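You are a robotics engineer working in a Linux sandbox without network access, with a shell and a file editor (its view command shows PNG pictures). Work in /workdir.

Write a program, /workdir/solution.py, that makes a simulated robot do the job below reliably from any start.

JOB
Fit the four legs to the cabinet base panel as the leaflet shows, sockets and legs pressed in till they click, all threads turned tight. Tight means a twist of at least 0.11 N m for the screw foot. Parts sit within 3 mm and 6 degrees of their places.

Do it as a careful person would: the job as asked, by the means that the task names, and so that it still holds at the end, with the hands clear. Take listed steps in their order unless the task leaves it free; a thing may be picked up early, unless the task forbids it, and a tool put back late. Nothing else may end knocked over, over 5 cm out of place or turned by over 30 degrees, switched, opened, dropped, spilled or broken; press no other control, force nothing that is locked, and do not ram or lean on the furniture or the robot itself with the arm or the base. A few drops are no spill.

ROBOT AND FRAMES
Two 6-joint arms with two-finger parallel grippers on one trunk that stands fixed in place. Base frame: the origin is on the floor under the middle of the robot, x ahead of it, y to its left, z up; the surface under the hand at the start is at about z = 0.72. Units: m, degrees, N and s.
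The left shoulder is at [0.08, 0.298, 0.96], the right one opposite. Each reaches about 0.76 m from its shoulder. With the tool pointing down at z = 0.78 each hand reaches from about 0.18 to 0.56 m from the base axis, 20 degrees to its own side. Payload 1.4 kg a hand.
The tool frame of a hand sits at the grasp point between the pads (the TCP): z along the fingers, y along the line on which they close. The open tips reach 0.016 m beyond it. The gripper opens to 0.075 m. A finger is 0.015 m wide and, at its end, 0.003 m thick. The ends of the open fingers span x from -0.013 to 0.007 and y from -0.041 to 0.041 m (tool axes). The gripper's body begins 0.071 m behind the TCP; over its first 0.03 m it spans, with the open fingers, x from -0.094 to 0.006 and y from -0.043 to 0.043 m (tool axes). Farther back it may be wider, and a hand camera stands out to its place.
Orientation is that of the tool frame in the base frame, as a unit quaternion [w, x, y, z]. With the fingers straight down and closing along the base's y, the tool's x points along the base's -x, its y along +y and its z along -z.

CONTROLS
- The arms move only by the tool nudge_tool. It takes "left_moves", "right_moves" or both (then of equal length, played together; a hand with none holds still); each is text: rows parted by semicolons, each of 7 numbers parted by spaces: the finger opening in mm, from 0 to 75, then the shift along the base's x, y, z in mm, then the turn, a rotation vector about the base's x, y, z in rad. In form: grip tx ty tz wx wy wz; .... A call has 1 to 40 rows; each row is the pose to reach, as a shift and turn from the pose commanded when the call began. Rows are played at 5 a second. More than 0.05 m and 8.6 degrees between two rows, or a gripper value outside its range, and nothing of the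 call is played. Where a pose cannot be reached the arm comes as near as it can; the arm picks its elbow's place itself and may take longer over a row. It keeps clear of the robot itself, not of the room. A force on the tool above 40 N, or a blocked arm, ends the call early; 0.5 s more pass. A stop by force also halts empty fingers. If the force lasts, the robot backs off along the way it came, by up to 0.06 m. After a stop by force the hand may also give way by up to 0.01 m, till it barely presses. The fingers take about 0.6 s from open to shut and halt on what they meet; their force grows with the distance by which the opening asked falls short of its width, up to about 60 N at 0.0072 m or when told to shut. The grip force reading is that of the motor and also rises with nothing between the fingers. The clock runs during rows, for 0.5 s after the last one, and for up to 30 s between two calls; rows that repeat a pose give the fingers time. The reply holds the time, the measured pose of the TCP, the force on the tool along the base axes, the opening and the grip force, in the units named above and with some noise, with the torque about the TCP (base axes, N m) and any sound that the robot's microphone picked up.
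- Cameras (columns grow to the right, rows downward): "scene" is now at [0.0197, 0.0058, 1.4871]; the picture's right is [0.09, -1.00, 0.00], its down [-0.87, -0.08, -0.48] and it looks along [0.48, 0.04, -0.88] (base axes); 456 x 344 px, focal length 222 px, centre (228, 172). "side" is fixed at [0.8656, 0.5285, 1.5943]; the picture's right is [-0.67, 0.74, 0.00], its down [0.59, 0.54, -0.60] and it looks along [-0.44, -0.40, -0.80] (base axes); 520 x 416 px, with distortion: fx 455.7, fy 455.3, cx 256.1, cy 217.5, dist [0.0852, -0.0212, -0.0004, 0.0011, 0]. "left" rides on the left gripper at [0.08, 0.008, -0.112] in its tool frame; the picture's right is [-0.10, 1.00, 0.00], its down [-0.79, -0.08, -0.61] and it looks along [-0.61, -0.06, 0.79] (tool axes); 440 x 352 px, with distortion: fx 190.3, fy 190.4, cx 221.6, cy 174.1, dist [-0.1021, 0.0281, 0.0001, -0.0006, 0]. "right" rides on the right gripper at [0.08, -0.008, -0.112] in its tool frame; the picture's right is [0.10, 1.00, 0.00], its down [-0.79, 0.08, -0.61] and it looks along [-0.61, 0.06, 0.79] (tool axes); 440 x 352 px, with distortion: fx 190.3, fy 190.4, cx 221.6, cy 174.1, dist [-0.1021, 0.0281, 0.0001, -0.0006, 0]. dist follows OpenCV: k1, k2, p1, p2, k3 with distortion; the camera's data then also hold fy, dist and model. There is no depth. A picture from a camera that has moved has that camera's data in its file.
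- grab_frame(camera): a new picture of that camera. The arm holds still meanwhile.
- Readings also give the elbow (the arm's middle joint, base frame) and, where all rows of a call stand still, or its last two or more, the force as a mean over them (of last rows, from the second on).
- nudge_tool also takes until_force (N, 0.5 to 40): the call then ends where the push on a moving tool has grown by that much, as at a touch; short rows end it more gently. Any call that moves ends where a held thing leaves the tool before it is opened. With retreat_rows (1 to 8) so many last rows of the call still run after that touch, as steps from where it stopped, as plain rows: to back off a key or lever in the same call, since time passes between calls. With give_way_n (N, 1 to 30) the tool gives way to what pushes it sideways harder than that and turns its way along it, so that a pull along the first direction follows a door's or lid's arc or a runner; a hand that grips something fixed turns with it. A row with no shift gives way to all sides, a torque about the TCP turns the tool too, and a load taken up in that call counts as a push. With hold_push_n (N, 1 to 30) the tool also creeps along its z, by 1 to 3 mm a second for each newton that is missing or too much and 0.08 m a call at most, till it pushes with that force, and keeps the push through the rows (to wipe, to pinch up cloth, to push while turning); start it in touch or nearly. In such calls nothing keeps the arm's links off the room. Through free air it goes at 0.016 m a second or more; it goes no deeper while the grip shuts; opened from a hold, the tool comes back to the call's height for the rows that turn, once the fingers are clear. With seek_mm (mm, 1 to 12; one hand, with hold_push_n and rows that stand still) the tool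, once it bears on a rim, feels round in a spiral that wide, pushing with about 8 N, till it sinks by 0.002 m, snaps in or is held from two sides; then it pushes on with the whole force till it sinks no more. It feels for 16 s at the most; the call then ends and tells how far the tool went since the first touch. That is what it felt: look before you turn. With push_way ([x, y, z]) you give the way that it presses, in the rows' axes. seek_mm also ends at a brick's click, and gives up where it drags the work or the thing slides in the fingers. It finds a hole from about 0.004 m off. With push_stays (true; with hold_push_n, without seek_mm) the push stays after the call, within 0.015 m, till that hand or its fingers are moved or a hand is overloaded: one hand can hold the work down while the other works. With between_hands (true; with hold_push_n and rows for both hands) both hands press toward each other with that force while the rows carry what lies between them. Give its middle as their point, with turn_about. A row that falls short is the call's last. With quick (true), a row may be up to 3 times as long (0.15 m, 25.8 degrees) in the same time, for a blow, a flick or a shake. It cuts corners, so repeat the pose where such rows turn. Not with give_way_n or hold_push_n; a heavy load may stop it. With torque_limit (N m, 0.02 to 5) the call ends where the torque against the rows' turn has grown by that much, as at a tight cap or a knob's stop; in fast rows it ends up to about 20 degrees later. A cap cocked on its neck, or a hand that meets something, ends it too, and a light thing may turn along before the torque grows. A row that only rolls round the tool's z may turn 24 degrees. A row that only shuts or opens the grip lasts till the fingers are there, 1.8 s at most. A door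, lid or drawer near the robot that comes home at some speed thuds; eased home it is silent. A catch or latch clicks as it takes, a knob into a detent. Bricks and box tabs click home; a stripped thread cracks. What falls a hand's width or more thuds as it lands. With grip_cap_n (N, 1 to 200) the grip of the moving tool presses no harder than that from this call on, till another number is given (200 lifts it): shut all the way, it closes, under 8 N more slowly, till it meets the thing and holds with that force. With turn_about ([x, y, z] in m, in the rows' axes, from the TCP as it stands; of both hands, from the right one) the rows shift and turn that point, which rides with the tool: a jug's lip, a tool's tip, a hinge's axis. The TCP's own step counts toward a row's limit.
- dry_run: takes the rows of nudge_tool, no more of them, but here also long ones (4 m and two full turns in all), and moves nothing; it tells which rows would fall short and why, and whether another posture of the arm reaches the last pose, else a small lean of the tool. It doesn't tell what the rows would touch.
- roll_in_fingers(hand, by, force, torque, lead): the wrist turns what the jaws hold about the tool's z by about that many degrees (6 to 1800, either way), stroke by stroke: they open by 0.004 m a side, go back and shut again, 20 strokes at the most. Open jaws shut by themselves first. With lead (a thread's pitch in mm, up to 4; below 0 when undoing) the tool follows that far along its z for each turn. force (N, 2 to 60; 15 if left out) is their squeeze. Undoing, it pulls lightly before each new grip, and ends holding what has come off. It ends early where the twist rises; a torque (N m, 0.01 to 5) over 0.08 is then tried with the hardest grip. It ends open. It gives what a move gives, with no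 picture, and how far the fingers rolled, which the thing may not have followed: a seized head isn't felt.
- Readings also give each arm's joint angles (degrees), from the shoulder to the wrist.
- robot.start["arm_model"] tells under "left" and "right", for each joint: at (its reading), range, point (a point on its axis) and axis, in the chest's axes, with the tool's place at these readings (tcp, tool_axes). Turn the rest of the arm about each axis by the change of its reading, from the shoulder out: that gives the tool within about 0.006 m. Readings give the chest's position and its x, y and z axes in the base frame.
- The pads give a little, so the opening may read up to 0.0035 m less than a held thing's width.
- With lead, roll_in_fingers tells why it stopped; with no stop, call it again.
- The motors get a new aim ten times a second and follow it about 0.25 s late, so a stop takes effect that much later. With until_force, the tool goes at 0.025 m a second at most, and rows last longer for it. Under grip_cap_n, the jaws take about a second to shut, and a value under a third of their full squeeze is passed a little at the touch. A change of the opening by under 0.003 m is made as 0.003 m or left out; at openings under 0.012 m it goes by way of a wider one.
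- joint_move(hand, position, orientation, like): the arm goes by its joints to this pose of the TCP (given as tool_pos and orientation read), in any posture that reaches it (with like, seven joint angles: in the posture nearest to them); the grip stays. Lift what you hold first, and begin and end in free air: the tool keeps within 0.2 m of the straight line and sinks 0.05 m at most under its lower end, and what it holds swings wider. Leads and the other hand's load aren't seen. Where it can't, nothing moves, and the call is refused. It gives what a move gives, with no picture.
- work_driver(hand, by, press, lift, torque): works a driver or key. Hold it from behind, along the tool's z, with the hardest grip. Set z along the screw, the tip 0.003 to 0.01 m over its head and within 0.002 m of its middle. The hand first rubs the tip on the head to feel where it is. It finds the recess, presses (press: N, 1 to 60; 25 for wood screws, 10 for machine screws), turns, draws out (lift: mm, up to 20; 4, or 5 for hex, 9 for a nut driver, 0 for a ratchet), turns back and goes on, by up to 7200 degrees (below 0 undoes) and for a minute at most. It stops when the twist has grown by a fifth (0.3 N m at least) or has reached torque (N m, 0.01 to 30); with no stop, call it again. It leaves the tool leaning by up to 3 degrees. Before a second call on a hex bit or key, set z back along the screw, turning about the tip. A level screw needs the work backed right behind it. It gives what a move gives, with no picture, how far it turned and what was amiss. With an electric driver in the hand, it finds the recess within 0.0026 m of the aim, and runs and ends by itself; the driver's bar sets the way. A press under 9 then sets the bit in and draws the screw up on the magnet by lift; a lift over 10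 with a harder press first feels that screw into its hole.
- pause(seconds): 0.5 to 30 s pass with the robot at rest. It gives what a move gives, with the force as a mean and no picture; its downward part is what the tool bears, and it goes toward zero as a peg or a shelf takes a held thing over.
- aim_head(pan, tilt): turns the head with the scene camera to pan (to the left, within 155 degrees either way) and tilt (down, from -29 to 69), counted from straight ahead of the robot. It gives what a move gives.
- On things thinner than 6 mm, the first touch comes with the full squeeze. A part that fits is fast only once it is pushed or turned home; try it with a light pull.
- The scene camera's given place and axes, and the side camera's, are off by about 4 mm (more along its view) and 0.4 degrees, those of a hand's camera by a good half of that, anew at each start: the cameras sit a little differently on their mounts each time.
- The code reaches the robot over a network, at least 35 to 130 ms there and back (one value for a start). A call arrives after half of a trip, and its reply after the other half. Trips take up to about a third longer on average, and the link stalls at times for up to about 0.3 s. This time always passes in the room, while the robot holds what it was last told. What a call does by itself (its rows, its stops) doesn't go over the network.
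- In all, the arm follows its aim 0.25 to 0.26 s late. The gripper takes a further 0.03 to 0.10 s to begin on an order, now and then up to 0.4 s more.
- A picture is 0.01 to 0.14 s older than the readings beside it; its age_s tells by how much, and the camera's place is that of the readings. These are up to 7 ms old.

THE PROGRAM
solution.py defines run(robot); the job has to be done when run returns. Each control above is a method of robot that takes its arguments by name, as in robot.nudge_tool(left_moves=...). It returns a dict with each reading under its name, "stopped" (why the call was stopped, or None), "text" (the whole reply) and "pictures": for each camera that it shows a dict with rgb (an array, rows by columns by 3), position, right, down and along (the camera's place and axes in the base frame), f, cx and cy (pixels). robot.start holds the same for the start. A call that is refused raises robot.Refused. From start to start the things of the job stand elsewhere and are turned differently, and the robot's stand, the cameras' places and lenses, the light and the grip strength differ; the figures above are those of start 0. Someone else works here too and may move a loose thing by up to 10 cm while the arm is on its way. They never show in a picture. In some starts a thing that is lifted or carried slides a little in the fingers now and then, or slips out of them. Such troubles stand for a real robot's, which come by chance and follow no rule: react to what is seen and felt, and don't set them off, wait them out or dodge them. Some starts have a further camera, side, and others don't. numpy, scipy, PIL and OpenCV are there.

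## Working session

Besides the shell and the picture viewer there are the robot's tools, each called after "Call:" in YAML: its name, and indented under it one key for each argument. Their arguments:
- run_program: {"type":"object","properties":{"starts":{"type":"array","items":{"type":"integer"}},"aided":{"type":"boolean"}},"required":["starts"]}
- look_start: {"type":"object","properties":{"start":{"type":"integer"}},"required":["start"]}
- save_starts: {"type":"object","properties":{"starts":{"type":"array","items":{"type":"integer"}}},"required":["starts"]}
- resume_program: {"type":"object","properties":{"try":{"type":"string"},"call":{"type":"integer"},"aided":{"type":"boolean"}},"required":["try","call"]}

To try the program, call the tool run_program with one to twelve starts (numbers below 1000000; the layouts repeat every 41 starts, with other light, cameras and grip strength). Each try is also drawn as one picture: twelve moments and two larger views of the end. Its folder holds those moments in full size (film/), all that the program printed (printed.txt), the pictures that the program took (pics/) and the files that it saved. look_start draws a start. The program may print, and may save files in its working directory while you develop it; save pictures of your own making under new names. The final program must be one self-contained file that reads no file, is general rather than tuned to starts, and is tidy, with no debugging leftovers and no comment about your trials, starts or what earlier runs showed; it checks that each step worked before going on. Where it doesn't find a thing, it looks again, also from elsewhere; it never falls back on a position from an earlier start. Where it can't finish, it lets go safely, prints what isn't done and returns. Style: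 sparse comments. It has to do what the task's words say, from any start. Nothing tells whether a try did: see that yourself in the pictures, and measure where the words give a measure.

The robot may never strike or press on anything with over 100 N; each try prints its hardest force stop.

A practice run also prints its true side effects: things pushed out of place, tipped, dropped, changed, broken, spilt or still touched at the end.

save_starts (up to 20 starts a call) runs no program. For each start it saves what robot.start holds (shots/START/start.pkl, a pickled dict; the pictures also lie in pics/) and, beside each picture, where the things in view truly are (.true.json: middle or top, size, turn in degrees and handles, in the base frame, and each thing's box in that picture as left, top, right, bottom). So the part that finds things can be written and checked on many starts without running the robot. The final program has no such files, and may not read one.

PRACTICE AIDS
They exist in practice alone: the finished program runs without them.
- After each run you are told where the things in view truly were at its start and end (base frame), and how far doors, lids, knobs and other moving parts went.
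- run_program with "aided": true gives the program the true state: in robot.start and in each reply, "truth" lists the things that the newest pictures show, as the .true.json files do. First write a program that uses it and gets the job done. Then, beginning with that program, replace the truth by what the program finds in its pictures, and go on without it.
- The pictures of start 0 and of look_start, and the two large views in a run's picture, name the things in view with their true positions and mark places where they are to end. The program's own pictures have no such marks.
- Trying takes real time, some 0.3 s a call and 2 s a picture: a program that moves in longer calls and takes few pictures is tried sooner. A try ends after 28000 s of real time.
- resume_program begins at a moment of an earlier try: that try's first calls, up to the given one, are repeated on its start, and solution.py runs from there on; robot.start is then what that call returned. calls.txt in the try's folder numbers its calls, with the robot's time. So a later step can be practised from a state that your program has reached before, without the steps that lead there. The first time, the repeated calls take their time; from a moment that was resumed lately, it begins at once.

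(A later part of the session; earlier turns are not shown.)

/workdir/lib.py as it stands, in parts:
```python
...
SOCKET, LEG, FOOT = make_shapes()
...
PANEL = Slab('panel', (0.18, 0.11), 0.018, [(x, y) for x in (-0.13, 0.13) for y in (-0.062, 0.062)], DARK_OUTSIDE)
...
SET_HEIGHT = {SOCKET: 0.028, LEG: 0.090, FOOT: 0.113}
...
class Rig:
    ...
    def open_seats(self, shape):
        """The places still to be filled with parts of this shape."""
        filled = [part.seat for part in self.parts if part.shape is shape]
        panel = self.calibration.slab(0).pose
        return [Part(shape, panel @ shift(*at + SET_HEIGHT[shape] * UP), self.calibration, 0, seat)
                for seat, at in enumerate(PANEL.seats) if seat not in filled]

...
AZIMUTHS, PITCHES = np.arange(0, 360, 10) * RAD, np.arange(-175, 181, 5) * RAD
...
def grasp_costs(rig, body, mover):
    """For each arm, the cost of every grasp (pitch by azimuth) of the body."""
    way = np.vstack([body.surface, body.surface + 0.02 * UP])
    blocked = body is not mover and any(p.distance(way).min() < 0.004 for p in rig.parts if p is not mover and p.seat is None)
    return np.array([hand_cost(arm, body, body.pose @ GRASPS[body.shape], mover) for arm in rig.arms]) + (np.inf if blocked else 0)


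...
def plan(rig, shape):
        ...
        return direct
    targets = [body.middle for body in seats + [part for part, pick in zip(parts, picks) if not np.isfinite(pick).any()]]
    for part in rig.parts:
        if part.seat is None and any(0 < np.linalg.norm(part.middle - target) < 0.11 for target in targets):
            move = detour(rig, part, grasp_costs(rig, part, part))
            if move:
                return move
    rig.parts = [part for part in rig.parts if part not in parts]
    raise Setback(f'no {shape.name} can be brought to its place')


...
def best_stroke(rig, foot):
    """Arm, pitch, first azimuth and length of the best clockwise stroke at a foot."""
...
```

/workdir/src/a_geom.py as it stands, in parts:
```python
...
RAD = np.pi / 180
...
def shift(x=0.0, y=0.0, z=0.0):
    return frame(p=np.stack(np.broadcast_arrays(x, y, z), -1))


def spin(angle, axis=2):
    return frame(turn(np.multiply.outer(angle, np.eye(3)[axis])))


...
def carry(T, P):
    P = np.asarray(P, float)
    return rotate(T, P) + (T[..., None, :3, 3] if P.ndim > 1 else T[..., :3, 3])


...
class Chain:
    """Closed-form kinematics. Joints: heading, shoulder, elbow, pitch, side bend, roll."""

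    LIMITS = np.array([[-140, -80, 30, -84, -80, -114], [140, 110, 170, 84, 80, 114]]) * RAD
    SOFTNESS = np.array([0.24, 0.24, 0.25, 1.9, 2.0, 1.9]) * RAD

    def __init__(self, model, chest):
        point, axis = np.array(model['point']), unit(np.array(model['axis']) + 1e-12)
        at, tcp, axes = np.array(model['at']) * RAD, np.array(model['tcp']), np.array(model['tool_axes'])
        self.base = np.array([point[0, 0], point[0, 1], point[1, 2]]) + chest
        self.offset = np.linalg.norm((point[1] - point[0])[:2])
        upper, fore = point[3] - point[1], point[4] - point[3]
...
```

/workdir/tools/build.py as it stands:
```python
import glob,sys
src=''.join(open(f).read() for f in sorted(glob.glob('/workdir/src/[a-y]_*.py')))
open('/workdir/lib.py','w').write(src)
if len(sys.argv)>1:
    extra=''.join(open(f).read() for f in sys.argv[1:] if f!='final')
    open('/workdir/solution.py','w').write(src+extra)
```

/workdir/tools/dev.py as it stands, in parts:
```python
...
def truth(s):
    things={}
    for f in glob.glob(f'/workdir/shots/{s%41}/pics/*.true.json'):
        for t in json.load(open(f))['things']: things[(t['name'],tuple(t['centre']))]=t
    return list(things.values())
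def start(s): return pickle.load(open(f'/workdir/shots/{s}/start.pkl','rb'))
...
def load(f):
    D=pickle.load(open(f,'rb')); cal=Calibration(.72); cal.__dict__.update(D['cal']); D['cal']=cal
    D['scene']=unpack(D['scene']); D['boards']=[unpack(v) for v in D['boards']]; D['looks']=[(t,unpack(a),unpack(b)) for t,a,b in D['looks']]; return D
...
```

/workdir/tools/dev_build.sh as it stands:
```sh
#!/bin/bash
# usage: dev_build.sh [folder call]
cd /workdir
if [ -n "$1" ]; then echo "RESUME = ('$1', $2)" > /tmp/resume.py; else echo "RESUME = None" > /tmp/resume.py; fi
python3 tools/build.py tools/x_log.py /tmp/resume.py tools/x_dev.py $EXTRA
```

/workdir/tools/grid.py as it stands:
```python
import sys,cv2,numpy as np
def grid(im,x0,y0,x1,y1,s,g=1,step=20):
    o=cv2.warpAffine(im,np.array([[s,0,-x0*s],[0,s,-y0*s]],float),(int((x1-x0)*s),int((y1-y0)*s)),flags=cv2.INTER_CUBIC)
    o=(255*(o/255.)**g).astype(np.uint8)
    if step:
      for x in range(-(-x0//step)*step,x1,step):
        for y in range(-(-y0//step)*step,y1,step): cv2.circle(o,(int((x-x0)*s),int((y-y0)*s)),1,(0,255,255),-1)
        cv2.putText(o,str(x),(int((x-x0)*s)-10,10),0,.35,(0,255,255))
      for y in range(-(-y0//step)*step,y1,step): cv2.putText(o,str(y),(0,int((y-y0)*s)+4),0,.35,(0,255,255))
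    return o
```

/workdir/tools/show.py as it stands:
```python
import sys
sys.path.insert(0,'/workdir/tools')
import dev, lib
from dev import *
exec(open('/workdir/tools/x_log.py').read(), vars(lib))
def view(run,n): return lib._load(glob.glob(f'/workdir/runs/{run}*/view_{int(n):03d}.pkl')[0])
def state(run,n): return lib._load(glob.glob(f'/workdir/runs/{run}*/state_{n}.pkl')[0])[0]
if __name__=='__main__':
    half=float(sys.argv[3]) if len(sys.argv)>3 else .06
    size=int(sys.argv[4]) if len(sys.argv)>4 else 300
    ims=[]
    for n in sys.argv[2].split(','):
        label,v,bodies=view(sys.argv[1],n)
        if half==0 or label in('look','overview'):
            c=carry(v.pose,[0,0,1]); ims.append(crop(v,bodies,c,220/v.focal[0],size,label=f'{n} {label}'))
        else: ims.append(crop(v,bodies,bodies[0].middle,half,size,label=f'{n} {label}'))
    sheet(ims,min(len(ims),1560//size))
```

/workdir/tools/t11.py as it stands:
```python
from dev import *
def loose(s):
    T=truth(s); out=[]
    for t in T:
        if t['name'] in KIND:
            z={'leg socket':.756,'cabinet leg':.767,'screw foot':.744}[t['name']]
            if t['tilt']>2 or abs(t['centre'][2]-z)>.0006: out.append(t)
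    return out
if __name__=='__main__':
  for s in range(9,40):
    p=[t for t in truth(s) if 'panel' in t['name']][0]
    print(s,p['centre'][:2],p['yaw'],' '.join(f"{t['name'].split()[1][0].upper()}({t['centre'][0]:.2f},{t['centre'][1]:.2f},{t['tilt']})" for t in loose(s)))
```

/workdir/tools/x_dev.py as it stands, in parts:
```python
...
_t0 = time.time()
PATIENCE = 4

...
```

```bash
cd /workdir; awk '$1>=279 && $1<=305' runs/016_start33/dev.txt | cut -c1-200; python3 - <<'E'
import pickle,numpy as np
np.set_printoptions(suppress=True,precision=4,linewidth=200)
L=pickle.load(open('runs/016_start33/log.pkl','rb'))
for i in range(279,305):
    n,k,o=L[i]
    f=[(t['centre'],t['tilt'],t['yaw']) for t in o.get('truth',[]) if 'foot' in t['name'] and t['centre'][2]>0.8]
    rows=k.get('left_moves','').split(';')
    print(i,n,len(rows),' '.join(f'{float(x):.2f}' for x in rows[-1].split()),'|',o.get('left_tool_pos'),o.get('left_contact_force'),o.get('left_gripper_width'),f)
E
```

```text
279 531s   push 4  [-0.3 -0.2 13.9] -> [-0.4 -0.2 -2.8  0.1 -0.3  0.1] F [ 0.9 -0.5  6.8]
281 534s -- state 281 real 715
281 534s STROKE left [ 50. 360.  85.]
284 539s   ! {'until_force': 12} stopped in row 9 (left hand): the force on the tool changed by as much as was asked; the commanded pose now li None [-1.0, -0.1, 0.3]
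287 540s   look 0:0.44/132 1:0.00/14
293 549s   twist 83 by 83.5 False M [-0.01  0.04  0.  ] F [-0.5  1.4  0.2] w 45.8 panel [577.5 -27.1  85. ] [(0.844, -43.0, 2)]
296 554s   look 0:0.10/131
297 554s   look 0:0.57/122 1:0.86/29
303 564s   twist 168 by 84.7 False M [0.11 0.05 0.08] F [ 8.4 -1.   1.9] w 46.0 panel [573.2 -26.4  86.1] [(0.833, -129.0, 0)]
279 nudge_tool 12 0.00 0.00 0.00 0.00 0.00 0.00 0.00 | [0.6475, 0.1123, 0.8402] [0.9, -0.5, 6.8] 0.0453 [([0.645, 0.105, 0.834], 0, 29.0)]
280 nudge_tool 1 64.00 0.00 0.00 0.00 0.00 0.00 0.00 | [0.6472, 0.1131, 0.837] [-1.1, 0.3, 1.6] 0.0642 [([0.645, 0.105, 0.834], 0, 29.0)]
281 nudge_tool 5 64.00 0.08 0.01 45.06 -0.00 -0.00 0.00 | [0.6497, 0.1126, 0.8785] [0.8, -0.4, -1.5] 0.0642 [([0.645, 0.105, 0.834], 0, 29.0)]
282 nudge_tool 9 64.00 -2.91 0.18 -13.77 0.07 -0.08 0.70 | [0.6471, 0.1125, 0.87] [9.7, -4.0, -0.3] 0.0642 [([0.645, 0.105, 0.834], 0, 29.0)]
283 grab_frame 1  | None None None [([0.645, 0.105, 0.834], 0, 29.0)]
284 nudge_tool 9 64.00 1.73 -3.47 -30.77 0.00 0.01 -0.01 | [0.6484, 0.1101, 0.841] [-1.0, -0.1, 0.3] 0.0642 [([0.645, 0.105, 0.834], 0, 29.0)]
285 nudge_tool 1 64.00 0.09 -0.63 -1.15 -0.00 -0.00 -0.00 | [0.647, 0.1093, 0.8375] [-8.2, 4.9, 1.0] 0.0642 [([0.645, 0.105, 0.834], 0, 29.0)]
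286 nudge_tool 2 64.00 1.49 -0.07 1.87 -0.01 -0.01 0.00 | [0.6488, 0.1093, 0.8405] [-8.1, 3.9, 1.5] 0.0642 [([0.645, 0.105, 0.834], 0, 29.0)]
287 grab_frame 1  | None None None [([0.645, 0.105, 0.834], 0, 29.0)]
288 grab_frame 1  | None None None [([0.645, 0.105, 0.834], 0, 29.0)]
289 nudge_tool 3 64.00 2.87 -0.08 0.03 -0.00 0.00 0.00 | [0.6505, 0.11, 0.8395] [6.2, -3.9, -0.2] 0.0642 [([0.645, 0.105, 0.834], 0, 29.0)]
290 nudge_tool 1 64.00 0.78 -0.53 0.71 -0.00 -0.00 0.00 | [0.6523, 0.1086, 0.8408] [-5.7, 2.9, -0.8] 0.0642 [([0.645, 0.105, 0.834], 0, 29.0)]
291 nudge_tool 2 64.00 -0.55 0.46 -0.21 0.00 0.01 0.00 | [0.6514, 0.1089, 0.8403] [1.5, -0.7, -0.6] 0.0642 [([0.645, 0.105, 0.834], 0, 29.0)]
292 nudge_tool 1 0.00 0.00 0.00 0.00 0.00 0.00 0.00 | [0.6541, 0.1078, 0.843] [-11.8, 4.8, 0.1] 0.0466 [([0.645, 0.106, 0.834], 0, 29.0)]
293 nudge_tool 14 0.00 -4.59 0.22 2.64 -0.13 0.00 -1.48 | [0.6373, 0.1161, 0.8317] [-0.5, 1.4, 0.2] 0.0458 [([0.641, 0.103, 0.844], 2, -43.0)]
294 nudge_tool 1 64.00 0.00 0.00 0.00 0.00 0.00 0.00 | [0.647, 0.1103, 0.8418] [3.5, -0.1, -0.3] 0.0638 [([0.638, 0.109, 0.834], 0, -42.0)]
295 nudge_tool 14 64.00 2.19 -0.45 -2.46 0.14 -0.01 1.48 | [0.6482, 0.1095, 0.8389] [10.6, -5.5, -0.6] 0.0638 [([0.638, 0.109, 0.834], 0, -42.0)]
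296 grab_frame 1  | None None None [([0.638, 0.109, 0.834], 0, -42.0)]
297 grab_frame 1  | None None None [([0.638, 0.109, 0.834], 0, -42.0)]
298 grab_frame 1  | None None None [([0.638, 0.109, 0.834], 0, -42.0)]
299 nudge_tool 2 64.00 -3.16 2.43 1.38 -0.01 -0.01 0.03 | [0.6475, 0.1101, 0.842] [-5.6, 2.5, -2.0] 0.0638 [([0.638, 0.109, 0.834], 0, -42.0)]
300 nudge_tool 2 64.00 -2.65 1.83 -1.78 0.01 0.02 -0.00 | [0.645, 0.1118, 0.8415] [1.3, -1.2, 0.3] 0.0638 [([0.638, 0.109, 0.834], 0, -42.0)]
301 nudge_tool 1 64.00 -0.17 0.09 -0.92 0.00 0.00 -0.00 | [0.6436, 0.1117, 0.8391] [5.8, -2.7, 0.2] 0.0638 [([0.638, 0.109, 0.834], 0, -42.0)]
302 nudge_tool 1 0.00 0.00 0.00 0.00 0.00 0.00 0.00 | [0.6458, 0.1121, 0.8419] [-2.1, 1.3, 0.7] 0.0462 [([0.639, 0.109, 0.834], 0, -42.0)]
303 nudge_tool 14 0.00 -1.75 -0.09 1.79 -0.13 0.00 -1.48 | [0.6428, 0.1153, 0.8422] [8.4, -1.0, 1.9] 0.046 [([0.639, 0.109, 0.833], 0, -129.0)]
304 nudge_tool 1 64.00 0.00 0.00 0.00 0.00 0.00 0.00 | [0.643, 0.1141, 0.8417] [0.7, 0.2, 0.5] 0.0638 [([0.639, 0.109, 0.833], 0, -129.0)]
```

```bash
cd /workdir; python3 - <<'E'
import pickle,numpy as np
np.set_printoptions(suppress=True,precision=4,linewidth=200)
L=pickle.load(open('runs/016_start33/log.pkl','rb'))
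for i in list(range(281,306))+[311,312,313,319,320,321]:
    n,k,o=L[i]
    if n=='nudge_tool': print(i,o['time_s'],o.get('left_joint angles'),o.get('left_tool_pos'),[(t['centre'],t['tilt'],t['yaw']) for t in o['truth'] if 'panel' in t['name']])
print(L[293][1]); print(L[293][2]['text'][:600])
E
```

```text
281 533.8 [17.8, 56.9, 0.0, 50.5, 31.2, 91.6, 3.3] [0.6497, 0.1126, 0.8785] [([0.573, -0.02, 0.729], 0, -94.0)]
282 536.4 [24.5, 68.2, 0.0, 31.1, 47.4, 125.1, 38.6] [0.6471, 0.1125, 0.87] [([0.573, -0.02, 0.729], 0, -94.0)]
284 538.8 [24.7, 70.7, 0.0, 32.4, 44.3, 124.9, 38.3] [0.6484, 0.1101, 0.841] [([0.573, -0.02, 0.729], 0, -94.0)]
285 539.6 [24.7, 71.8, 0.0, 30.9, 45.5, 124.9, 38.5] [0.647, 0.1093, 0.8375] [([0.573, -0.02, 0.729], 0, -94.0)]
286 540.5 [24.7, 70.9, 0.0, 32.2, 44.2, 124.8, 38.5] [0.6488, 0.1093, 0.8405] [([0.573, -0.02, 0.729], 0, -94.0)]
289 542.0 [24.5, 72.6, 0.0, 28.9, 46.2, 124.8, 38.5] [0.6505, 0.11, 0.8395] [([0.573, -0.02, 0.729], 0, -94.0)]
290 542.8 [24.6, 72.0, 0.0, 30.1, 44.7, 124.8, 38.5] [0.6523, 0.1086, 0.8408] [([0.573, -0.02, 0.729], 0, -94.0)]
291 543.7 [24.6, 71.7, 0.0, 30.7, 44.5, 124.8, 38.5] [0.6514, 0.1089, 0.8403] [([0.573, -0.02, 0.729], 0, -94.0)]
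292 545.7 [24.6, 72.7, 0.0, 28.4, 45.5, 125.0, 38.8] [0.6541, 0.1078, 0.843] [([0.573, -0.02, 0.729], 0, -94.0)]
293 549.4 [10.8, 68.9, 0.0, 37.3, 43.4, 56.0, -34.9] [0.6373, 0.1161, 0.8317] [([0.571, -0.019, 0.735], 2, -94.0)]
294 550.4 [10.6, 68.4, 0.0, 37.6, 40.1, 53.7, -35.0] [0.647, 0.1103, 0.8418] [([0.57, -0.017, 0.729], 0, -93.0)]
295 553.8 [24.8, 71.4, 0.0, 31.6, 44.7, 125.1, 38.0] [0.6482, 0.1095, 0.8389] [([0.57, -0.017, 0.729], 0, -93.0)]
299 556.3 [24.8, 69.4, 0.0, 35.1, 42.7, 125.8, 40.1] [0.6475, 0.1101, 0.842] [([0.57, -0.017, 0.729], 0, -93.0)]
300 557.2 [24.8, 69.4, 0.0, 34.8, 43.8, 125.8, 40.1] [0.645, 0.1118, 0.8415] [([0.57, -0.017, 0.729], 0, -93.0)]
301 558.0 [24.9, 70.5, 0.0, 32.9, 45.4, 126.0, 40.1] [0.6436, 0.1117, 0.8391] [([0.57, -0.017, 0.729], 0, -93.0)]
302 559.9 [24.8, 70.4, 0.0, 32.7, 45.2, 126.2, 40.1] [0.6458, 0.1121, 0.8419] [([0.57, -0.017, 0.729], 0, -93.0)]
303 564.1 [10.7, 64.1, 0.0, 46.0, 35.2, 55.4, -34.5] [0.6428, 0.1153, 0.8422] [([0.57, -0.017, 0.729], 0, -93.0)]
304 565.0 [10.7, 64.3, 0.0, 45.7, 35.2, 55.3, -34.5] [0.643, 0.1141, 0.8417] [([0.57, -0.017, 0.729], 0, -93.0)]
305 568.4 [24.9, 66.8, 0.0, 40.4, 40.1, 125.3, 39.6] [0.6425, 0.1103, 0.8409] [([0.57, -0.017, 0.729], 0, -93.0)]
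311 577.1 [10.4, 64.3, 0.0, 46.2, 35.3, 55.1, -34.3] [0.6413, 0.1177, 0.8385] [([0.57, -0.017, 0.729], 0, -93.0)]
312 578.1 [10.3, 63.9, 0.0, 47.3, 34.1, 54.5, -34.2] [0.6411, 0.1162, 0.8387] [([0.57, -0.017, 0.729], 0, -93.0)]
313 581.2 [24.8, 67.4, 0.0, 39.0, 40.6, 125.4, 39.2] [0.6446, 0.1117, 0.8415] [([0.57, -0.017, 0.729], 0, -93.0)]
319 589.3 [10.4, 64.1, 0.0, 46.5, 34.9, 55.2, -34.3] [0.6416, 0.117, 0.8395] [([0.57, -0.017, 0.729], 0, -93.0)]
320 590.3 [10.4, 64.6, 0.0, 45.2, 35.8, 54.4, -34.4] [0.6421, 0.1157, 0.8413] [([0.57, -0.017, 0.729], 0, -93.0)]
321 593.6 [24.9, 66.7, 0.0, 41.2, 39.2, 125.4, 38.7] [0.6426, 0.1113, 0.8385] [([0.57, -0.017, 0.729], 0, -93.0)]
{'left_moves': '0.00000 -0.00218 -0.16979 -0.36547 -0.00411 0.00027 -0.05064; 0.00000 -0.09102 -0.41962 -0.94975 -0.01136 0.00082 -0.13983; 0.00000 -0.35553 -0.69970 -1.64586 -0.02225 0.00172 -0.27142; 0.00000 -0.75569 -0.89381 -2.14970 -0.03404 0.00269 -0.41054; 0.00000 -1.23536 -0.99328 -2.40944 -0.04615 0.00357 -0.54964; 0.00000 -1.76086 -1.00515 -2.41711 -0.05853 0.00425 -0.68871; 0.00000 -2.30463 -0.93397 -2.15818 -0.07117 0.00465 -0.82777; 0.00000 -2.84378 -0.78926 -1.63407 -0.08399 0.00470 -0.96680; 0.00000 -3.36142 -0.57986 -0.84296 -0.09696 0.00434 -1.10583; 0.00000 -3.84446 -0.31569 0.22085 -0.11002 0.00354 -1.24484; 0.00000 -4.26947 -0.02540 1.48151 -0.12255 0.00234 -1.37760; 0.00000 -4.47707 0.13452 2.21708 -0.12899 0.00157 -1.44565; 0.00000 -4.56261 0.20210 2.53508 -0.13161 0.00123 -1.47341; 0.00000 -4.58962 0.22343 2.63550 -0.13244 0.00112 -1.48218', 'torque_limit': 0.2}
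time_s: 549.4
left_tool_pos: [0.6373, 0.1161, 0.8317]
left_orientation: [0.304, 0.429, 0.821, -0.224]
left_contact_force: [-0.5, 1.4, 0.2]
left_moment: [-0.01, 0.04, 0.0]
left_gripper_width: 0.0458
left_grasp_force: 9.2
left_joint angles: [10.8, 68.9, 0.0, 37.3, 43.4, 56.0, -34.9]
left_elbow: [0.3212, 0.25, 1.0551]
right_tool_pos: [0.1097, -0.5014, 1.0026]
right_orientation: [0.02, 0.573, 0.819, -0.016]
right_contact_force: [0.4, -0.8, -0.3]
right_moment: [-0.04, -0.01, 0.01]
right_gripper_width: 0.0482
right_grasp_force: 0.0
right_joint angles: [-75.1, -7.0, 0.0, 105.6, 78.5, 89.9, -5.2]
righ
```

```bash
cd /workdir; python3 tools/build.py; cat tools/t12.py | head -50; python3 - <<'E'
import sys; sys.path.insert(0,'tools')
from dev import *
s=start(0)
c=Chain(s['arm_model']['left'],np.array(s['chest position'])); print(c.crook/RAD,c.upper,c.fore,c.neck,c.reach)
for n in range(40):
    p=[t for t in truth(n) if 'panel' in t['name']][0]
    P=shift(*p['centre'])@spin(p['yaw']*RAD)
    st=start(n)
    bases=[Chain(st['arm_model'][a],np.array(st['chest position'])).base for a in('left','right')]
    d=[min(np.linalg.norm((carry(P,x)-b)[:2]) for b in bases) for x in PANEL.seats]
    print(n,round(max(d),3),round(st['chest position'][2]-p['centre'][2],3),end=' | ')
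E
```

```text
from dev import *
from t11 import loose
import os
def setup(s):
    st=start(s); T=truth(s); cal=Calibration(.72); v=View(st['pictures']['scene'])
    p=[t for t in T if 'panel' in t['name']][0]; B=sorted([t for t in T if 'parts board' in t['name']],key=lambda t:-t['centre'][1])
    if len(B)<2: return
    for i,t in enumerate([p]+B): cal.place_slab(i,[*t['centre'][:2],t['yaw']*RAD])
    hulls=[]
    for side in('left','right'):
        ch=Chain(st['arm_model'][side],np.array(st['chest position'])); R=frame(from_quaternion(st[side+'_orientation']),st[side+'_tool_pos'])
        pts=ch.forward(ch.inverse(R))[1]; ball=.065*ball_of_axes(30*RAD,np.pi)
        hulls+=[np.vstack([a+ball,b+ball]) for a,b in zip(pts,pts[1:])]+[carry(R,hand_points(.085)*1.1)]
    v.free[cv2.dilate(v.cover(hulls),disc(3))>0]=0
    given=v.pose
    def locate(): v.pose=nudged(given,cal.x[cal.HEAD])
    for i in range(3): k=np.arange(1+3*i,4+3*i); cal.cov[k,k]=np.array([.001,.001,.5*RAD])**2
    cal.absorb(v,locate,np.eye(76)[cal.HEAD],[])
    L=loose(s); parts=[]
    for i in(1,2):
        for sh,S in BOARD_SLOTS:
            b=Body(sh,cal.slab(i).pose@S)
            if any(t['name'] in KIND and KIND[t['name']] is sh and t not in L and np.linalg.norm(b.middle-t['centre'])<.015 for t in T): parts.append(b)
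    return v,cal,parts,L
ims=[]
for s in (map(int,sys.argv[1].split(',')) if len(sys.argv)>1 else range(40)):
    x=setup(s)
    if x is None: continue
    v,cal,parts,L=x; t0=time.time(); sc=Scan(v,cal,parts); txt=''
    L=[t for t in L if v.shows(v.pixels(np.array(t['centre'])))]
    for dark in(True,False):
        if not dark:
            sc=Scan(v,cal,parts+[Body(Shape('b',[Solid(.028,-.04,0)],[loop(ring(4),0,1)],ANY),shift(*np.array(t['centre'])+[0,0,.02])) for t in L if t['name']!='cabinet leg'])
        sp=sc.spots(dark); want=[t for t in L if (t['name']!='cabinet leg')==dark]; hit=set()
        if not dark and not want and len(sys.argv)<2: continue
        txt+=' | '
        for score,p in sp[:7]:
            d=[np.linalg.norm(p-t['centre']) for t in want]
            if d and min(d)<.045: k=int(np.argmin(d)); hit.add(k); txt+=f"{want[k]['name'].split()[1][0].upper()}{score:.1f}/{min(d)*1000:.0f} "
            else: txt+=f'x{score:.1f} '
        txt+=''.join(f" MISSED{t['name'].split()[1][0].upper()}{t['centre'][:2]}" for k,t in enumerate(want) if k not in hit)
    print(s,txt)
    im=np.hstack([(v.rgb[...,::-1]*(1-.5*sc.foreign[...,None])).astype(np.uint8),cv2.applyColorMap(np.clip(sc.odd*600,0,255).astype(np.uint8),cv2.COLORMAP_INFERNO)])
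    ims.append(cv2.resize(im,(800,310)))
sheet(ims[:8],2)
13.761622823403558 0.26395806485121837 0.25221223205863746 0.07391526463990288 [0.04 0.   0.17]
0 0.585 0.231 | 1 0.568 0.231 | 2 0.568 0.231 | 3 0.536 0.231 | 4 0.539 0.231 | 5 0.539 0.231 | 6 0.539 0.231 | 7 0.537 0.231 | 8 0.539 0.231 | 9 0.575 0.231 | 10 0.585 0.231 | 11 0.577 0.231 | 12 0.607 0.231 | 13 0.521 0.231 | 14 0.619 0.231 | 15 0.539 0.231 | 16 0.585 0.231 | 17 0.606 0.231 | 18 0.521 0.231 | 19 0.596 0.231 | 20 0.559 0.231 | 21 0.561 0.231 | 22 0.555 0.231 | 23 0.551 0.231 | 24 0.605 0.231 | 25 0.585 0.231 | 26 0.561 0.231 | 27 0.539 0.231 | 28 0.601 0.231 | 29 0.605 0.231 | 30 0.598 0.231 | 31 0.515 0.231 | 32 0.568 0.231 | 33 0.568 0.231 | 34 0.55 0.231 | 35 0.539 0.231 | 36 0.528 0.231 | 37 0.54 0.231 | 38 0.539 0.231 | 39 0.606 0.231 | 
```

```bash
cd /workdir; cat > tools/t21.py <<'E'
import sys; sys.path.insert(0,'/workdir/tools')
from show import *
rig=state('016_start33',281)
foot=[p for p in rig.parts if p.shape is FOOT and p.seat is not None][0]
x0=rig.calibration.x.copy(); arm=rig.arms[0]
allparts=list(rig.parts)
for lim in (30,38,42):
    Chain.LIMITS[0,2]=lim*RAD
    for dx in (-0.04,-0.02,0,0.02,0.035):
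        rig.calibration.x=x0.copy(); rig.calibration.x[1]+=dx; rig.parts=allparts
        r=np.linalg.norm((foot.middle-arm.chain.base)[:2])
        try: s=np.round(np.array(best_stroke(rig,foot)[1:])/RAD)
        except Setback: s=None
        out=[]
        for k,shape in enumerate(SET_HEIGHT):
            rig.parts=[p for p in allparts if not (p.seat==foot.seat and list(SET_HEIGHT).index(p.shape)>=k) and not (p.seat is not None and list(SET_HEIGHT).index(p.shape)>=k)]
            seat=[q for q in rig.open_seats(shape) if q.seat==foot.seat][0]
            c=grasp_costs(rig,seat,None).min((0,2)); ok=np.flatnonzero(np.isfinite(c)&(PITCHES>0))
            out.append(f'{shape.name} '+(f'{PITCHES[ok[0]]/RAD:.0f}..{PITCHES[ok[-1]]/RAD:.0f} best {PITCHES[c.argmin()]/RAD:.0f}/{c.min():.1f}' if len(ok) else '-'))
        print(lim,round(r,3),s,out)
E
python3 tools/t21.py
```

```text
30 0.584 [ 45. 365. 100.] ['socket 30..45 best 30/0.8', 'leg 30..60 best 35/0.6', 'foot 35..60 best 35/0.8']
30 0.603 [ 45. 360.  90.] ['socket 35..45 best 35/0.9', 'leg 35..60 best 40/0.8', 'foot 40..60 best 40/0.9']
30 0.622 [ 50. 360.  85.] ['socket 40..45 best 40/1.1', 'leg 40..60 best 45/1.0', 'foot 45..60 best 45/1.1']
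30 0.641 [ 55. 355.  80.] ['socket 45..45 best 45/1.3', 'leg 45..60 best 50/1.2', 'foot 45..60 best 50/1.3']
30 0.655 [ 55. 350.  65.] ['socket 45..45 best 45/1.8', 'leg 50..60 best 50/1.3', 'foot 50..60 best 55/1.5']
38 0.584 [ 45. 365. 100.] ['socket 30..45 best 35/0.9', 'leg 35..60 best 35/0.8', 'foot 35..60 best 40/0.8']
38 0.603 [ 45. 355.  80.] ['socket 35..45 best 40/1.0', 'leg 35..60 best 40/0.9', 'foot 40..60 best 45/1.0']
38 0.622 [ 55. 360.  90.] ['socket 40..45 best 45/1.2', 'leg 40..60 best 45/1.1', 'foot 45..60 best 50/1.2']
38 0.641 [ 55. 355.  75.] ['socket 45..45 best 45/1.6', 'leg 45..60 best 50/1.3', 'foot 50..60 best 50/1.5']
38 0.655 [ 55. 345.  55.] ['socket -', 'leg 50..60 best 55/1.5', 'foot 50..60 best 55/1.6']
42 0.584 [ 45. 360.  90.] ['socket 30..45 best 35/0.9', 'leg 35..60 best 40/0.8', 'foot 35..60 best 40/0.9']
42 0.603 [ 50. 360.  90.] ['socket 35..45 best 40/1.1', 'leg 40..60 best 45/1.0', 'foot 40..60 best 45/1.1']
42 0.622 [ 55. 360.  85.] ['socket 40..45 best 45/1.3', 'leg 45..60 best 45/1.2', 'foot 45..60 best 50/1.3']
42 0.641 [ 55. 350.  65.] ['socket 45..45 best 45/1.8', 'leg 45..60 best 50/1.4', 'foot 50..60 best 55/1.5']
42 0.655 [ 55. 345.  55.] ['socket -', 'leg 50..60 best 55/1.6', 'foot 55..60 best 60/1.8']
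```

```bash
cd /workdir; sed -i 's/\[\[-140, -80, 30, -84/[[-140, -80, 39, -84/' src/a_geom.py; sed -i 's/^PATIENCE = 4/PATIENCE = 6/' tools/x_dev.py; tools/dev_build.sh; grep -n "LIMITS = " solution.py
```

```text
149:    LIMITS = np.array([[-140, -80, 39, -84, -80, -114], [140, 110, 170, 84, 80, 114]]) * RAD
```

Call:
run_program:
  starts: [55,75,70,76,65,77]
  aided: true

```text
start 55: the program ran to its end; ended at 1963 s after 816 calls; force stops 0; side effects: none; picture: runs/018_start55/film.png
truly, at the start (base frame, m): cabinet base panel middle [0.546, -0.107, 0.729], turned -92.0 degrees; leg socket middle [0.389, 0.143, 0.739], turned -165.0 degrees; leg socket middle [0.547, 0.163, 0.756], turned -4.0 degrees; leg socket middle [0.555, -0.357, 0.756], turned -180.0 degrees; leg socket middle [0.412, -0.206, 0.738], turned 84.0 degrees; cabinet leg middle [0.48, 0.345, 0.767], turned -4.0 degrees; cabinet leg middle [0.56, 0.339, 0.767], turned -4.0 degrees; cabinet leg middle [0.555, -0.533, 0.767], turned -180.0 degrees; cabinet leg middle [0.338, -0.59, 0.736], turned -31.0 degrees; screw foot middle [0.474, 0.257, 0.744], turned -4.0 degrees; screw foot middle [0.554, 0.251, 0.744], turned -4.0 degrees; screw foot middle [0.555, -0.445, 0.744], turned 180.0 degrees; screw foot middle [0.475, -0.445, 0.744], turned 180.0 degrees; blue plug middle [0.23, 0.688, 0.738], turned -180.0 degrees; blue plug middle [0.38, 0.688, 0.738], turned 180.0 degrees; green plug middle [0.42, 0.688, 0.738], turned -180.0 degrees
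truly, at the end (base frame, m): cabinet base panel middle [0.549, -0.108, 0.729], turned -92.0 degrees; leg socket middle [0.493, 0.025, 0.747], turned -92.0 degrees; leg socket middle [0.616, 0.019, 0.747], turned -93.0 degrees; leg socket middle [0.605, -0.24, 0.747], turned -92.0 degrees; leg socket middle [0.481, -0.235, 0.747], turned 87.0 degrees; cabinet leg middle [0.493, 0.025, 0.786], turned -12.0 degrees; cabinet leg middle [0.616, 0.019, 0.786], turned -52.0 degrees; cabinet leg middle [0.481, -0.235, 0.786], turned 128.0 degrees; cabinet leg middle [0.336, -0.486, 0.736], turned -23.0 degrees; screw foot middle [0.474, 0.257, 0.744], turned -4.0 degrees; screw foot middle [0.554, 0.251, 0.744], turned -4.0 degrees; screw foot middle [0.555, -0.445, 0.744], turned -180.0 degrees; screw foot middle [0.475, -0.445, 0.744], turned -180.0 degrees; blue plug middle [0.23, 0.688, 0.738], turned -180.0 degrees
Setback: no leg can be brought to its place
Setback: no leg can be brought to its place
Setback: no leg can be brought to its place
Setback: no leg can be brought to its place
Setback: no leg can be brought to its place
Setback: no leg can be brought to its place
Setback: no leg can be brought to its place
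Not fitted: 1 leg(s), 4 foot(s).

start 75: the program ran to its end; ended at 613 s after 314 calls; force stops 0; side effects: none; picture: runs/018_start75/film.png
truly, at the start (base frame, m): cabinet base panel middle [0.482, -0.165, 0.729], turned -89.0 degrees; leg socket middle [0.354, 0.083, 0.742], turned 125.0 degrees; leg socket middle [0.505, 0.107, 0.756], turned 0.0 degrees; leg socket middle [0.475, -0.641, 0.743], turned 180.0 degrees; leg socket middle [0.419, -0.29, 0.757], turned 50.0 degrees; cabinet leg middle [0.425, 0.283, 0.767], turned 0.0 degrees; cabinet leg middle [0.505, 0.283, 0.767], turned 0.0 degrees; cabinet leg middle [0.505, -0.583, 0.767], turned 180.0 degrees; cabinet leg middle [0.549, -0.65, 0.736], turned 110.0 degrees; screw foot middle [0.425, 0.195, 0.744], turned 0.0 degrees; screw foot middle [0.505, 0.195, 0.744], turned 0.0 degrees; screw foot middle [0.505, -0.495, 0.744], turned -180.0 degrees; screw foot middle [0.425, -0.495, 0.744], turned -180.0 degrees; lighting board middle [0.485, 0.665, 0.767], turned 180.0 degrees; green plug middle [0.37, 0.638, 0.738], turned -180.0 degrees; blue plug middle [0.33, 0.638, 0.738], turned 180.0 degrees
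truly, at the end (base frame, m): cabinet base panel middle [0.485, -0.164, 0.729], turned -89.0 degrees; leg socket middle [0.549, -0.293, 0.747], turned -89.0 degrees; leg socket middle [0.546, -0.033, 0.747], turned -89.0 degrees; leg socket middle [0.422, -0.035, 0.747], turned -90.0 degrees; leg socket middle [0.425, -0.295, 0.747], turned 91.0 degrees; cabinet leg middle [0.422, -0.035, 0.786], turned -29.0 degrees; cabinet leg middle [0.546, -0.033, 0.786], turned -54.0 degrees; cabinet leg middle [0.549, -0.293, 0.786], turned 161.0 degrees; cabinet leg middle [0.549, -0.65, 0.736], turned 110.0 degrees; screw foot middle [0.425, 0.195, 0.744], turned 0.0 degrees; screw foot middle [0.505, 0.195, 0.744], turned 0.0 degrees; screw foot middle [0.505, -0.495, 0.744], turned 180.0 degrees; screw foot middle [0.425, -0.495, 0.744], turned 180.0 degrees; blue plug middle [0.18, 0.638, 0.738], turned -180.0 degrees; blue plug middle [0.33, 0.638, 0.738], turned 180.0 degrees; blue lead middle [0.255, 0.743, 0.735]
Setback: the leg is not where it was seen
Setback: no leg can be brought to its place
Setback: no leg can be brought to its place
Setback: no leg can be brought to its place
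Setback: no leg can be brought to its place
Setback: no leg can be brought to its place
Setback: no leg can be brought to its place
Not fitted: 1 leg(s), 4 foot(s).

start 70: the program ran to its end; ended at 2623 s after 1070 calls; force stops 0; side effects: none; picture: runs/018_start70/film.png
truly, at the start (base frame, m): cabinet base panel middle [0.54, -0.1, 0.729], turned -90.0 degrees; leg socket middle [0.425, 0.103, 0.743], turned -31.0 degrees; leg socket middle [0.555, 0.157, 0.756], turned 0.0 degrees; leg socket middle [0.555, -0.357, 0.756], turned -180.0 degrees; leg socket middle [0.455, -0.284, 0.746], turned 83.0 degrees; cabinet leg middle [0.475, 0.333, 0.767], turned 0.0 degrees; cabinet leg middle [0.555, 0.333, 0.767], turned 0.0 degrees; cabinet leg middle [0.468, -0.639, 0.736], turned 0.0 degrees; cabinet leg middle [0.475, -0.533, 0.767], turned -180.0 degrees; screw foot middle [0.475, 0.245, 0.744], turned 0.0 degrees; screw foot middle [0.555, 0.245, 0.744], turned 0.0 degrees; screw foot middle [0.378, -0.556, 0.737], turned -98.0 degrees; screw foot middle [0.475, -0.445, 0.744], turned -180.0 degrees; pine parts board middle [0.515, 0.245, 0.733], turned 0.0 degrees; brown parts board middle [0.515, -0.445, 0.733], turned -180.0 degrees
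truly, at the end (base frame, m): cabinet base panel middle [0.541, -0.1, 0.729], turned -90.0 degrees; leg socket middle [0.603, 0.03, 0.747], turned 90.0 degrees; leg socket middle [0.479, 0.03, 0.747], turned -90.0 degrees; leg socket middle [0.603, -0.23, 0.747], turned -90.0 degrees; leg socket middle [0.479, -0.23, 0.747], turned -90.0 degrees; cabinet leg middle [0.479, 0.03, 0.786], turned -72.0 degrees; cabinet leg middle [0.603, 0.03, 0.786], turned -9.0 degrees; cabinet leg middle [0.468, -0.639, 0.736], turned 0.0 degrees; cabinet leg middle [0.603, -0.23, 0.786], turned -71.0 degrees; screw foot middle [0.475, 0.245, 0.744], turned 0.0 degrees; screw foot middle [0.555, 0.245, 0.744], turned 0.0 degrees; screw foot middle [0.328, 0.091, 0.737], turned 2.0 degrees; screw foot middle [0.475, -0.445, 0.744], turned -180.0 degrees; blue plug middle [0.23, 0.688, 0.738], turned -180.0 degrees; blue lead middle [0.305, 0.793, 0.735]
Setback: no leg can be brought to its place
Setback: the leg is not where it was seen
Setback: the leg is not where it was seen
Setback: no leg can be brought to its place
Setback: no leg can be brought to its place
Setback: the leg is not where it was seen
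Setback: the leg is not where it was seen
Not fitted: 1 leg(s), 4 foot(s).

start 76: the program ran to its end; ended at 1529 s after 745 calls; force stops 0; side effects: none; picture: runs/018_start76/film.png
truly, at the start (base frame, m): cabinet base panel middle [0.49, -0.05, 0.729], turned -90.0 degrees; leg socket middle [0.325, 0.168, 0.739], turned 11.0 degrees; leg socket middle [0.505, 0.207, 0.756], turned 0.0 degrees; leg socket middle [0.506, -0.296, 0.756], turned -172.0 degrees; leg socket middle [0.347, -0.147, 0.738], turned 61.0 degrees; cabinet leg middle [0.425, 0.383, 0.767], turned 0.0 degrees; cabinet leg middle [0.655, 0.402, 0.736], turned -9.0 degrees; cabinet leg middle [0.53, -0.471, 0.767], turned -172.0 degrees; cabinet leg middle [0.45, -0.481, 0.767], turned -172.0 degrees; screw foot middle [0.425, 0.295, 0.744], turned 0.0 degrees; screw foot middle [0.505, 0.295, 0.744], turned 0.0 degrees; screw foot middle [0.518, -0.383, 0.744], turned -172.0 degrees; screw foot middle [0.439, -0.394, 0.744], turned -172.0 degrees; pine parts board middle [0.465, 0.295, 0.733], turned 0.0 degrees; brown parts board middle [0.478, -0.389, 0.733], turned -172.0 degrees
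truly, at the end (base frame, m): cabinet base panel middle [0.494, -0.046, 0.729], turned -90.0 degrees; leg socket middle [0.432, 0.084, 0.747], turned 90.0 degrees; leg socket middle [0.556, 0.083, 0.747], turned -90.0 degrees; leg socket middle [0.556, -0.177, 0.747], turned 90.0 degrees; leg socket middle [0.432, -0.176, 0.747], turned 89.0 degrees; cabinet leg middle [0.432, 0.084, 0.786], turned 130.0 degrees; cabinet leg middle [0.556, 0.083, 0.786], turned -145.0 degrees; cabinet leg middle [0.556, -0.177, 0.786], turned -140.0 degrees; cabinet leg middle [0.432, -0.176, 0.786], turned -160.0 degrees; screw foot middle [0.432, 0.084, 0.825], turned 30.0 degrees; screw foot middle [0.556, 0.083, 0.825], turned 120.0 degrees; screw foot middle [0.556, -0.177, 0.825], turned 1.0 degrees; screw foot middle [0.432, -0.176, 0.825], turned -160.0 degrees; blue plug middle [0.18, 0.738, 0.738], turned -180.0 degrees
Setback: no leg can be brought to its place
Setback: no leg can be brought to its place
Setback: no leg can be brought to its place
All sockets and legs have clicked and all feet are tight.

start 65: the program ran to its end; ended at 1108 s after 587 calls; force stops 0; side effects: none; picture: runs/018_start65/film.png
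truly, at the start (base frame, m): cabinet base panel middle [0.54, -0.1, 0.729], turned -90.0 degrees; leg socket middle [0.41, 0.106, 0.743], turned 160.0 degrees; leg socket middle [0.588, 0.118, 0.756], turned 29.0 degrees; leg socket middle [0.575, -0.355, 0.756], turned -179.0 degrees; leg socket middle [0.446, -0.269, 0.757], turned -171.0 degrees; cabinet leg middle [0.475, 0.333, 0.767], turned 0.0 degrees; cabinet leg middle [0.555, 0.333, 0.767], turned 0.0 degrees; cabinet leg middle [0.578, -0.531, 0.767], turned -179.0 degrees; cabinet leg middle [0.498, -0.533, 0.767], turned -179.0 degrees; screw foot middle [0.475, 0.245, 0.744], turned 0.0 degrees; screw foot middle [0.555, 0.245, 0.744], turned 0.0 degrees; screw foot middle [0.584, -0.607, 0.737], turned -174.0 degrees; screw foot middle [0.497, -0.445, 0.744], turned -179.0 degrees; brown parts board middle [0.537, -0.444, 0.733], turned -179.0 degrees; blue plug middle [0.23, 0.688, 0.738], turned -180.0 degrees; blue plug middle [0.38, 0.688, 0.738], turned 180.0 degrees
truly, at the end (base frame, m): cabinet base panel middle [0.54, -0.101, 0.729], turned -90.0 degrees; leg socket middle [0.479, 0.03, 0.747], turned -91.0 degrees; leg socket middle [0.603, 0.029, 0.747], turned 90.0 degrees; leg socket middle [0.601, -0.231, 0.747], turned -90.0 degrees; leg socket middle [0.477, -0.23, 0.747], turned -90.0 degrees; cabinet leg middle [0.479, 0.03, 0.786], turned 150.0 degrees; cabinet leg middle [0.603, 0.029, 0.786], turned -60.0 degrees; cabinet leg middle [0.601, -0.231, 0.786], turned -160.0 degrees; cabinet leg middle [0.477, -0.23, 0.786], turned -150.0 degrees; screw foot middle [0.479, 0.03, 0.825], turned 143.0 degrees; screw foot middle [0.603, 0.029, 0.825], turned 53.0 degrees;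 screw foot middle [0.601, -0.231, 0.825], turned -40.0 degrees; screw foot middle [0.477, -0.23, 0.825], turned -141.0 degrees; blue plug middle [0.23, 0.688, 0.738], turned -180.0 degrees; blue plug middle [0.38, 0.688, 0.738], turned 180.0 degrees; blue lead middle [0.305, 0.793, 0.735]
All sockets and legs have clicked and all feet are tight.

start 77: the program ran to its end; ended at 1090 s after 586 calls; force stops 0; side effects: none; picture: runs/018_start77/film.png
truly, at the start (base frame, m): cabinet base panel middle [0.479, -0.048, 0.729], turned -90.0 degrees; leg socket middle [0.366, 0.21, 0.743], turned 77.0 degrees; leg socket middle [0.511, 0.217, 0.756], turned 4.0 degrees; leg socket middle [0.505, -0.307, 0.756], turned -180.0 degrees; leg socket middle [0.379, -0.234, 0.746], turned -71.0 degrees; cabinet leg middle [0.419, 0.387, 0.767], turned 4.0 degrees; cabinet leg middle [0.498, 0.392, 0.767], turned 4.0 degrees; cabinet leg middle [0.63, -0.488, 0.736], turned 124.0 degrees; cabinet leg middle [0.425, -0.483, 0.767], turned 180.0 degrees; screw foot middle [0.425, 0.299, 0.744], turned 4.0 degrees; screw foot middle [0.505, 0.304, 0.744], turned 4.0 degrees; screw foot middle [0.505, -0.395, 0.744], turned 180.0 degrees; screw foot middle [0.425, -0.395, 0.744], turned 180.0 degrees; blue plug middle [0.33, 0.738, 0.738], turned 180.0 degrees; green plug middle [0.37, 0.738, 0.738], turned -180.0 degrees; brown parts board middle [0.465, -0.395, 0.733], turned -180.0 degrees
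truly, at the end (base frame, m): cabinet base panel middle [0.48, -0.048, 0.729], turned -90.0 degrees; leg socket middle [0.542, 0.082, 0.747], turned -90.0 degrees; leg socket middle [0.418, 0.082, 0.747], turned 90.0 degrees; leg socket middle [0.542, -0.178, 0.747], turned -90.0 degrees; leg socket middle [0.418, -0.178, 0.747], turned -90.0 degrees; cabinet leg middle [0.418, 0.082, 0.786], turned 90.0 degrees; cabinet leg middle [0.542, 0.082, 0.786], turned 10.0 degrees; cabinet leg middle [0.542, -0.178, 0.786], turned -91.0 degrees; cabinet leg middle [0.418, -0.178, 0.786], turned 90.0 degrees; screw foot middle [0.418, 0.082, 0.825], turned 1.0 degrees; screw foot middle [0.542, 0.082, 0.825], turned -31.0 degrees; screw foot middle [0.542, -0.178, 0.825], turned -109.0 degrees; screw foot middle [0.418, -0.178, 0.825], turned -120.0 degrees; blue plug middle [0.33, 0.738, 0.738], turned 180.0 degrees; brown parts board middle [0.465, -0.395, 0.733], turned 180.0 degrees
All sockets and legs have clicked and all feet are tight.
```

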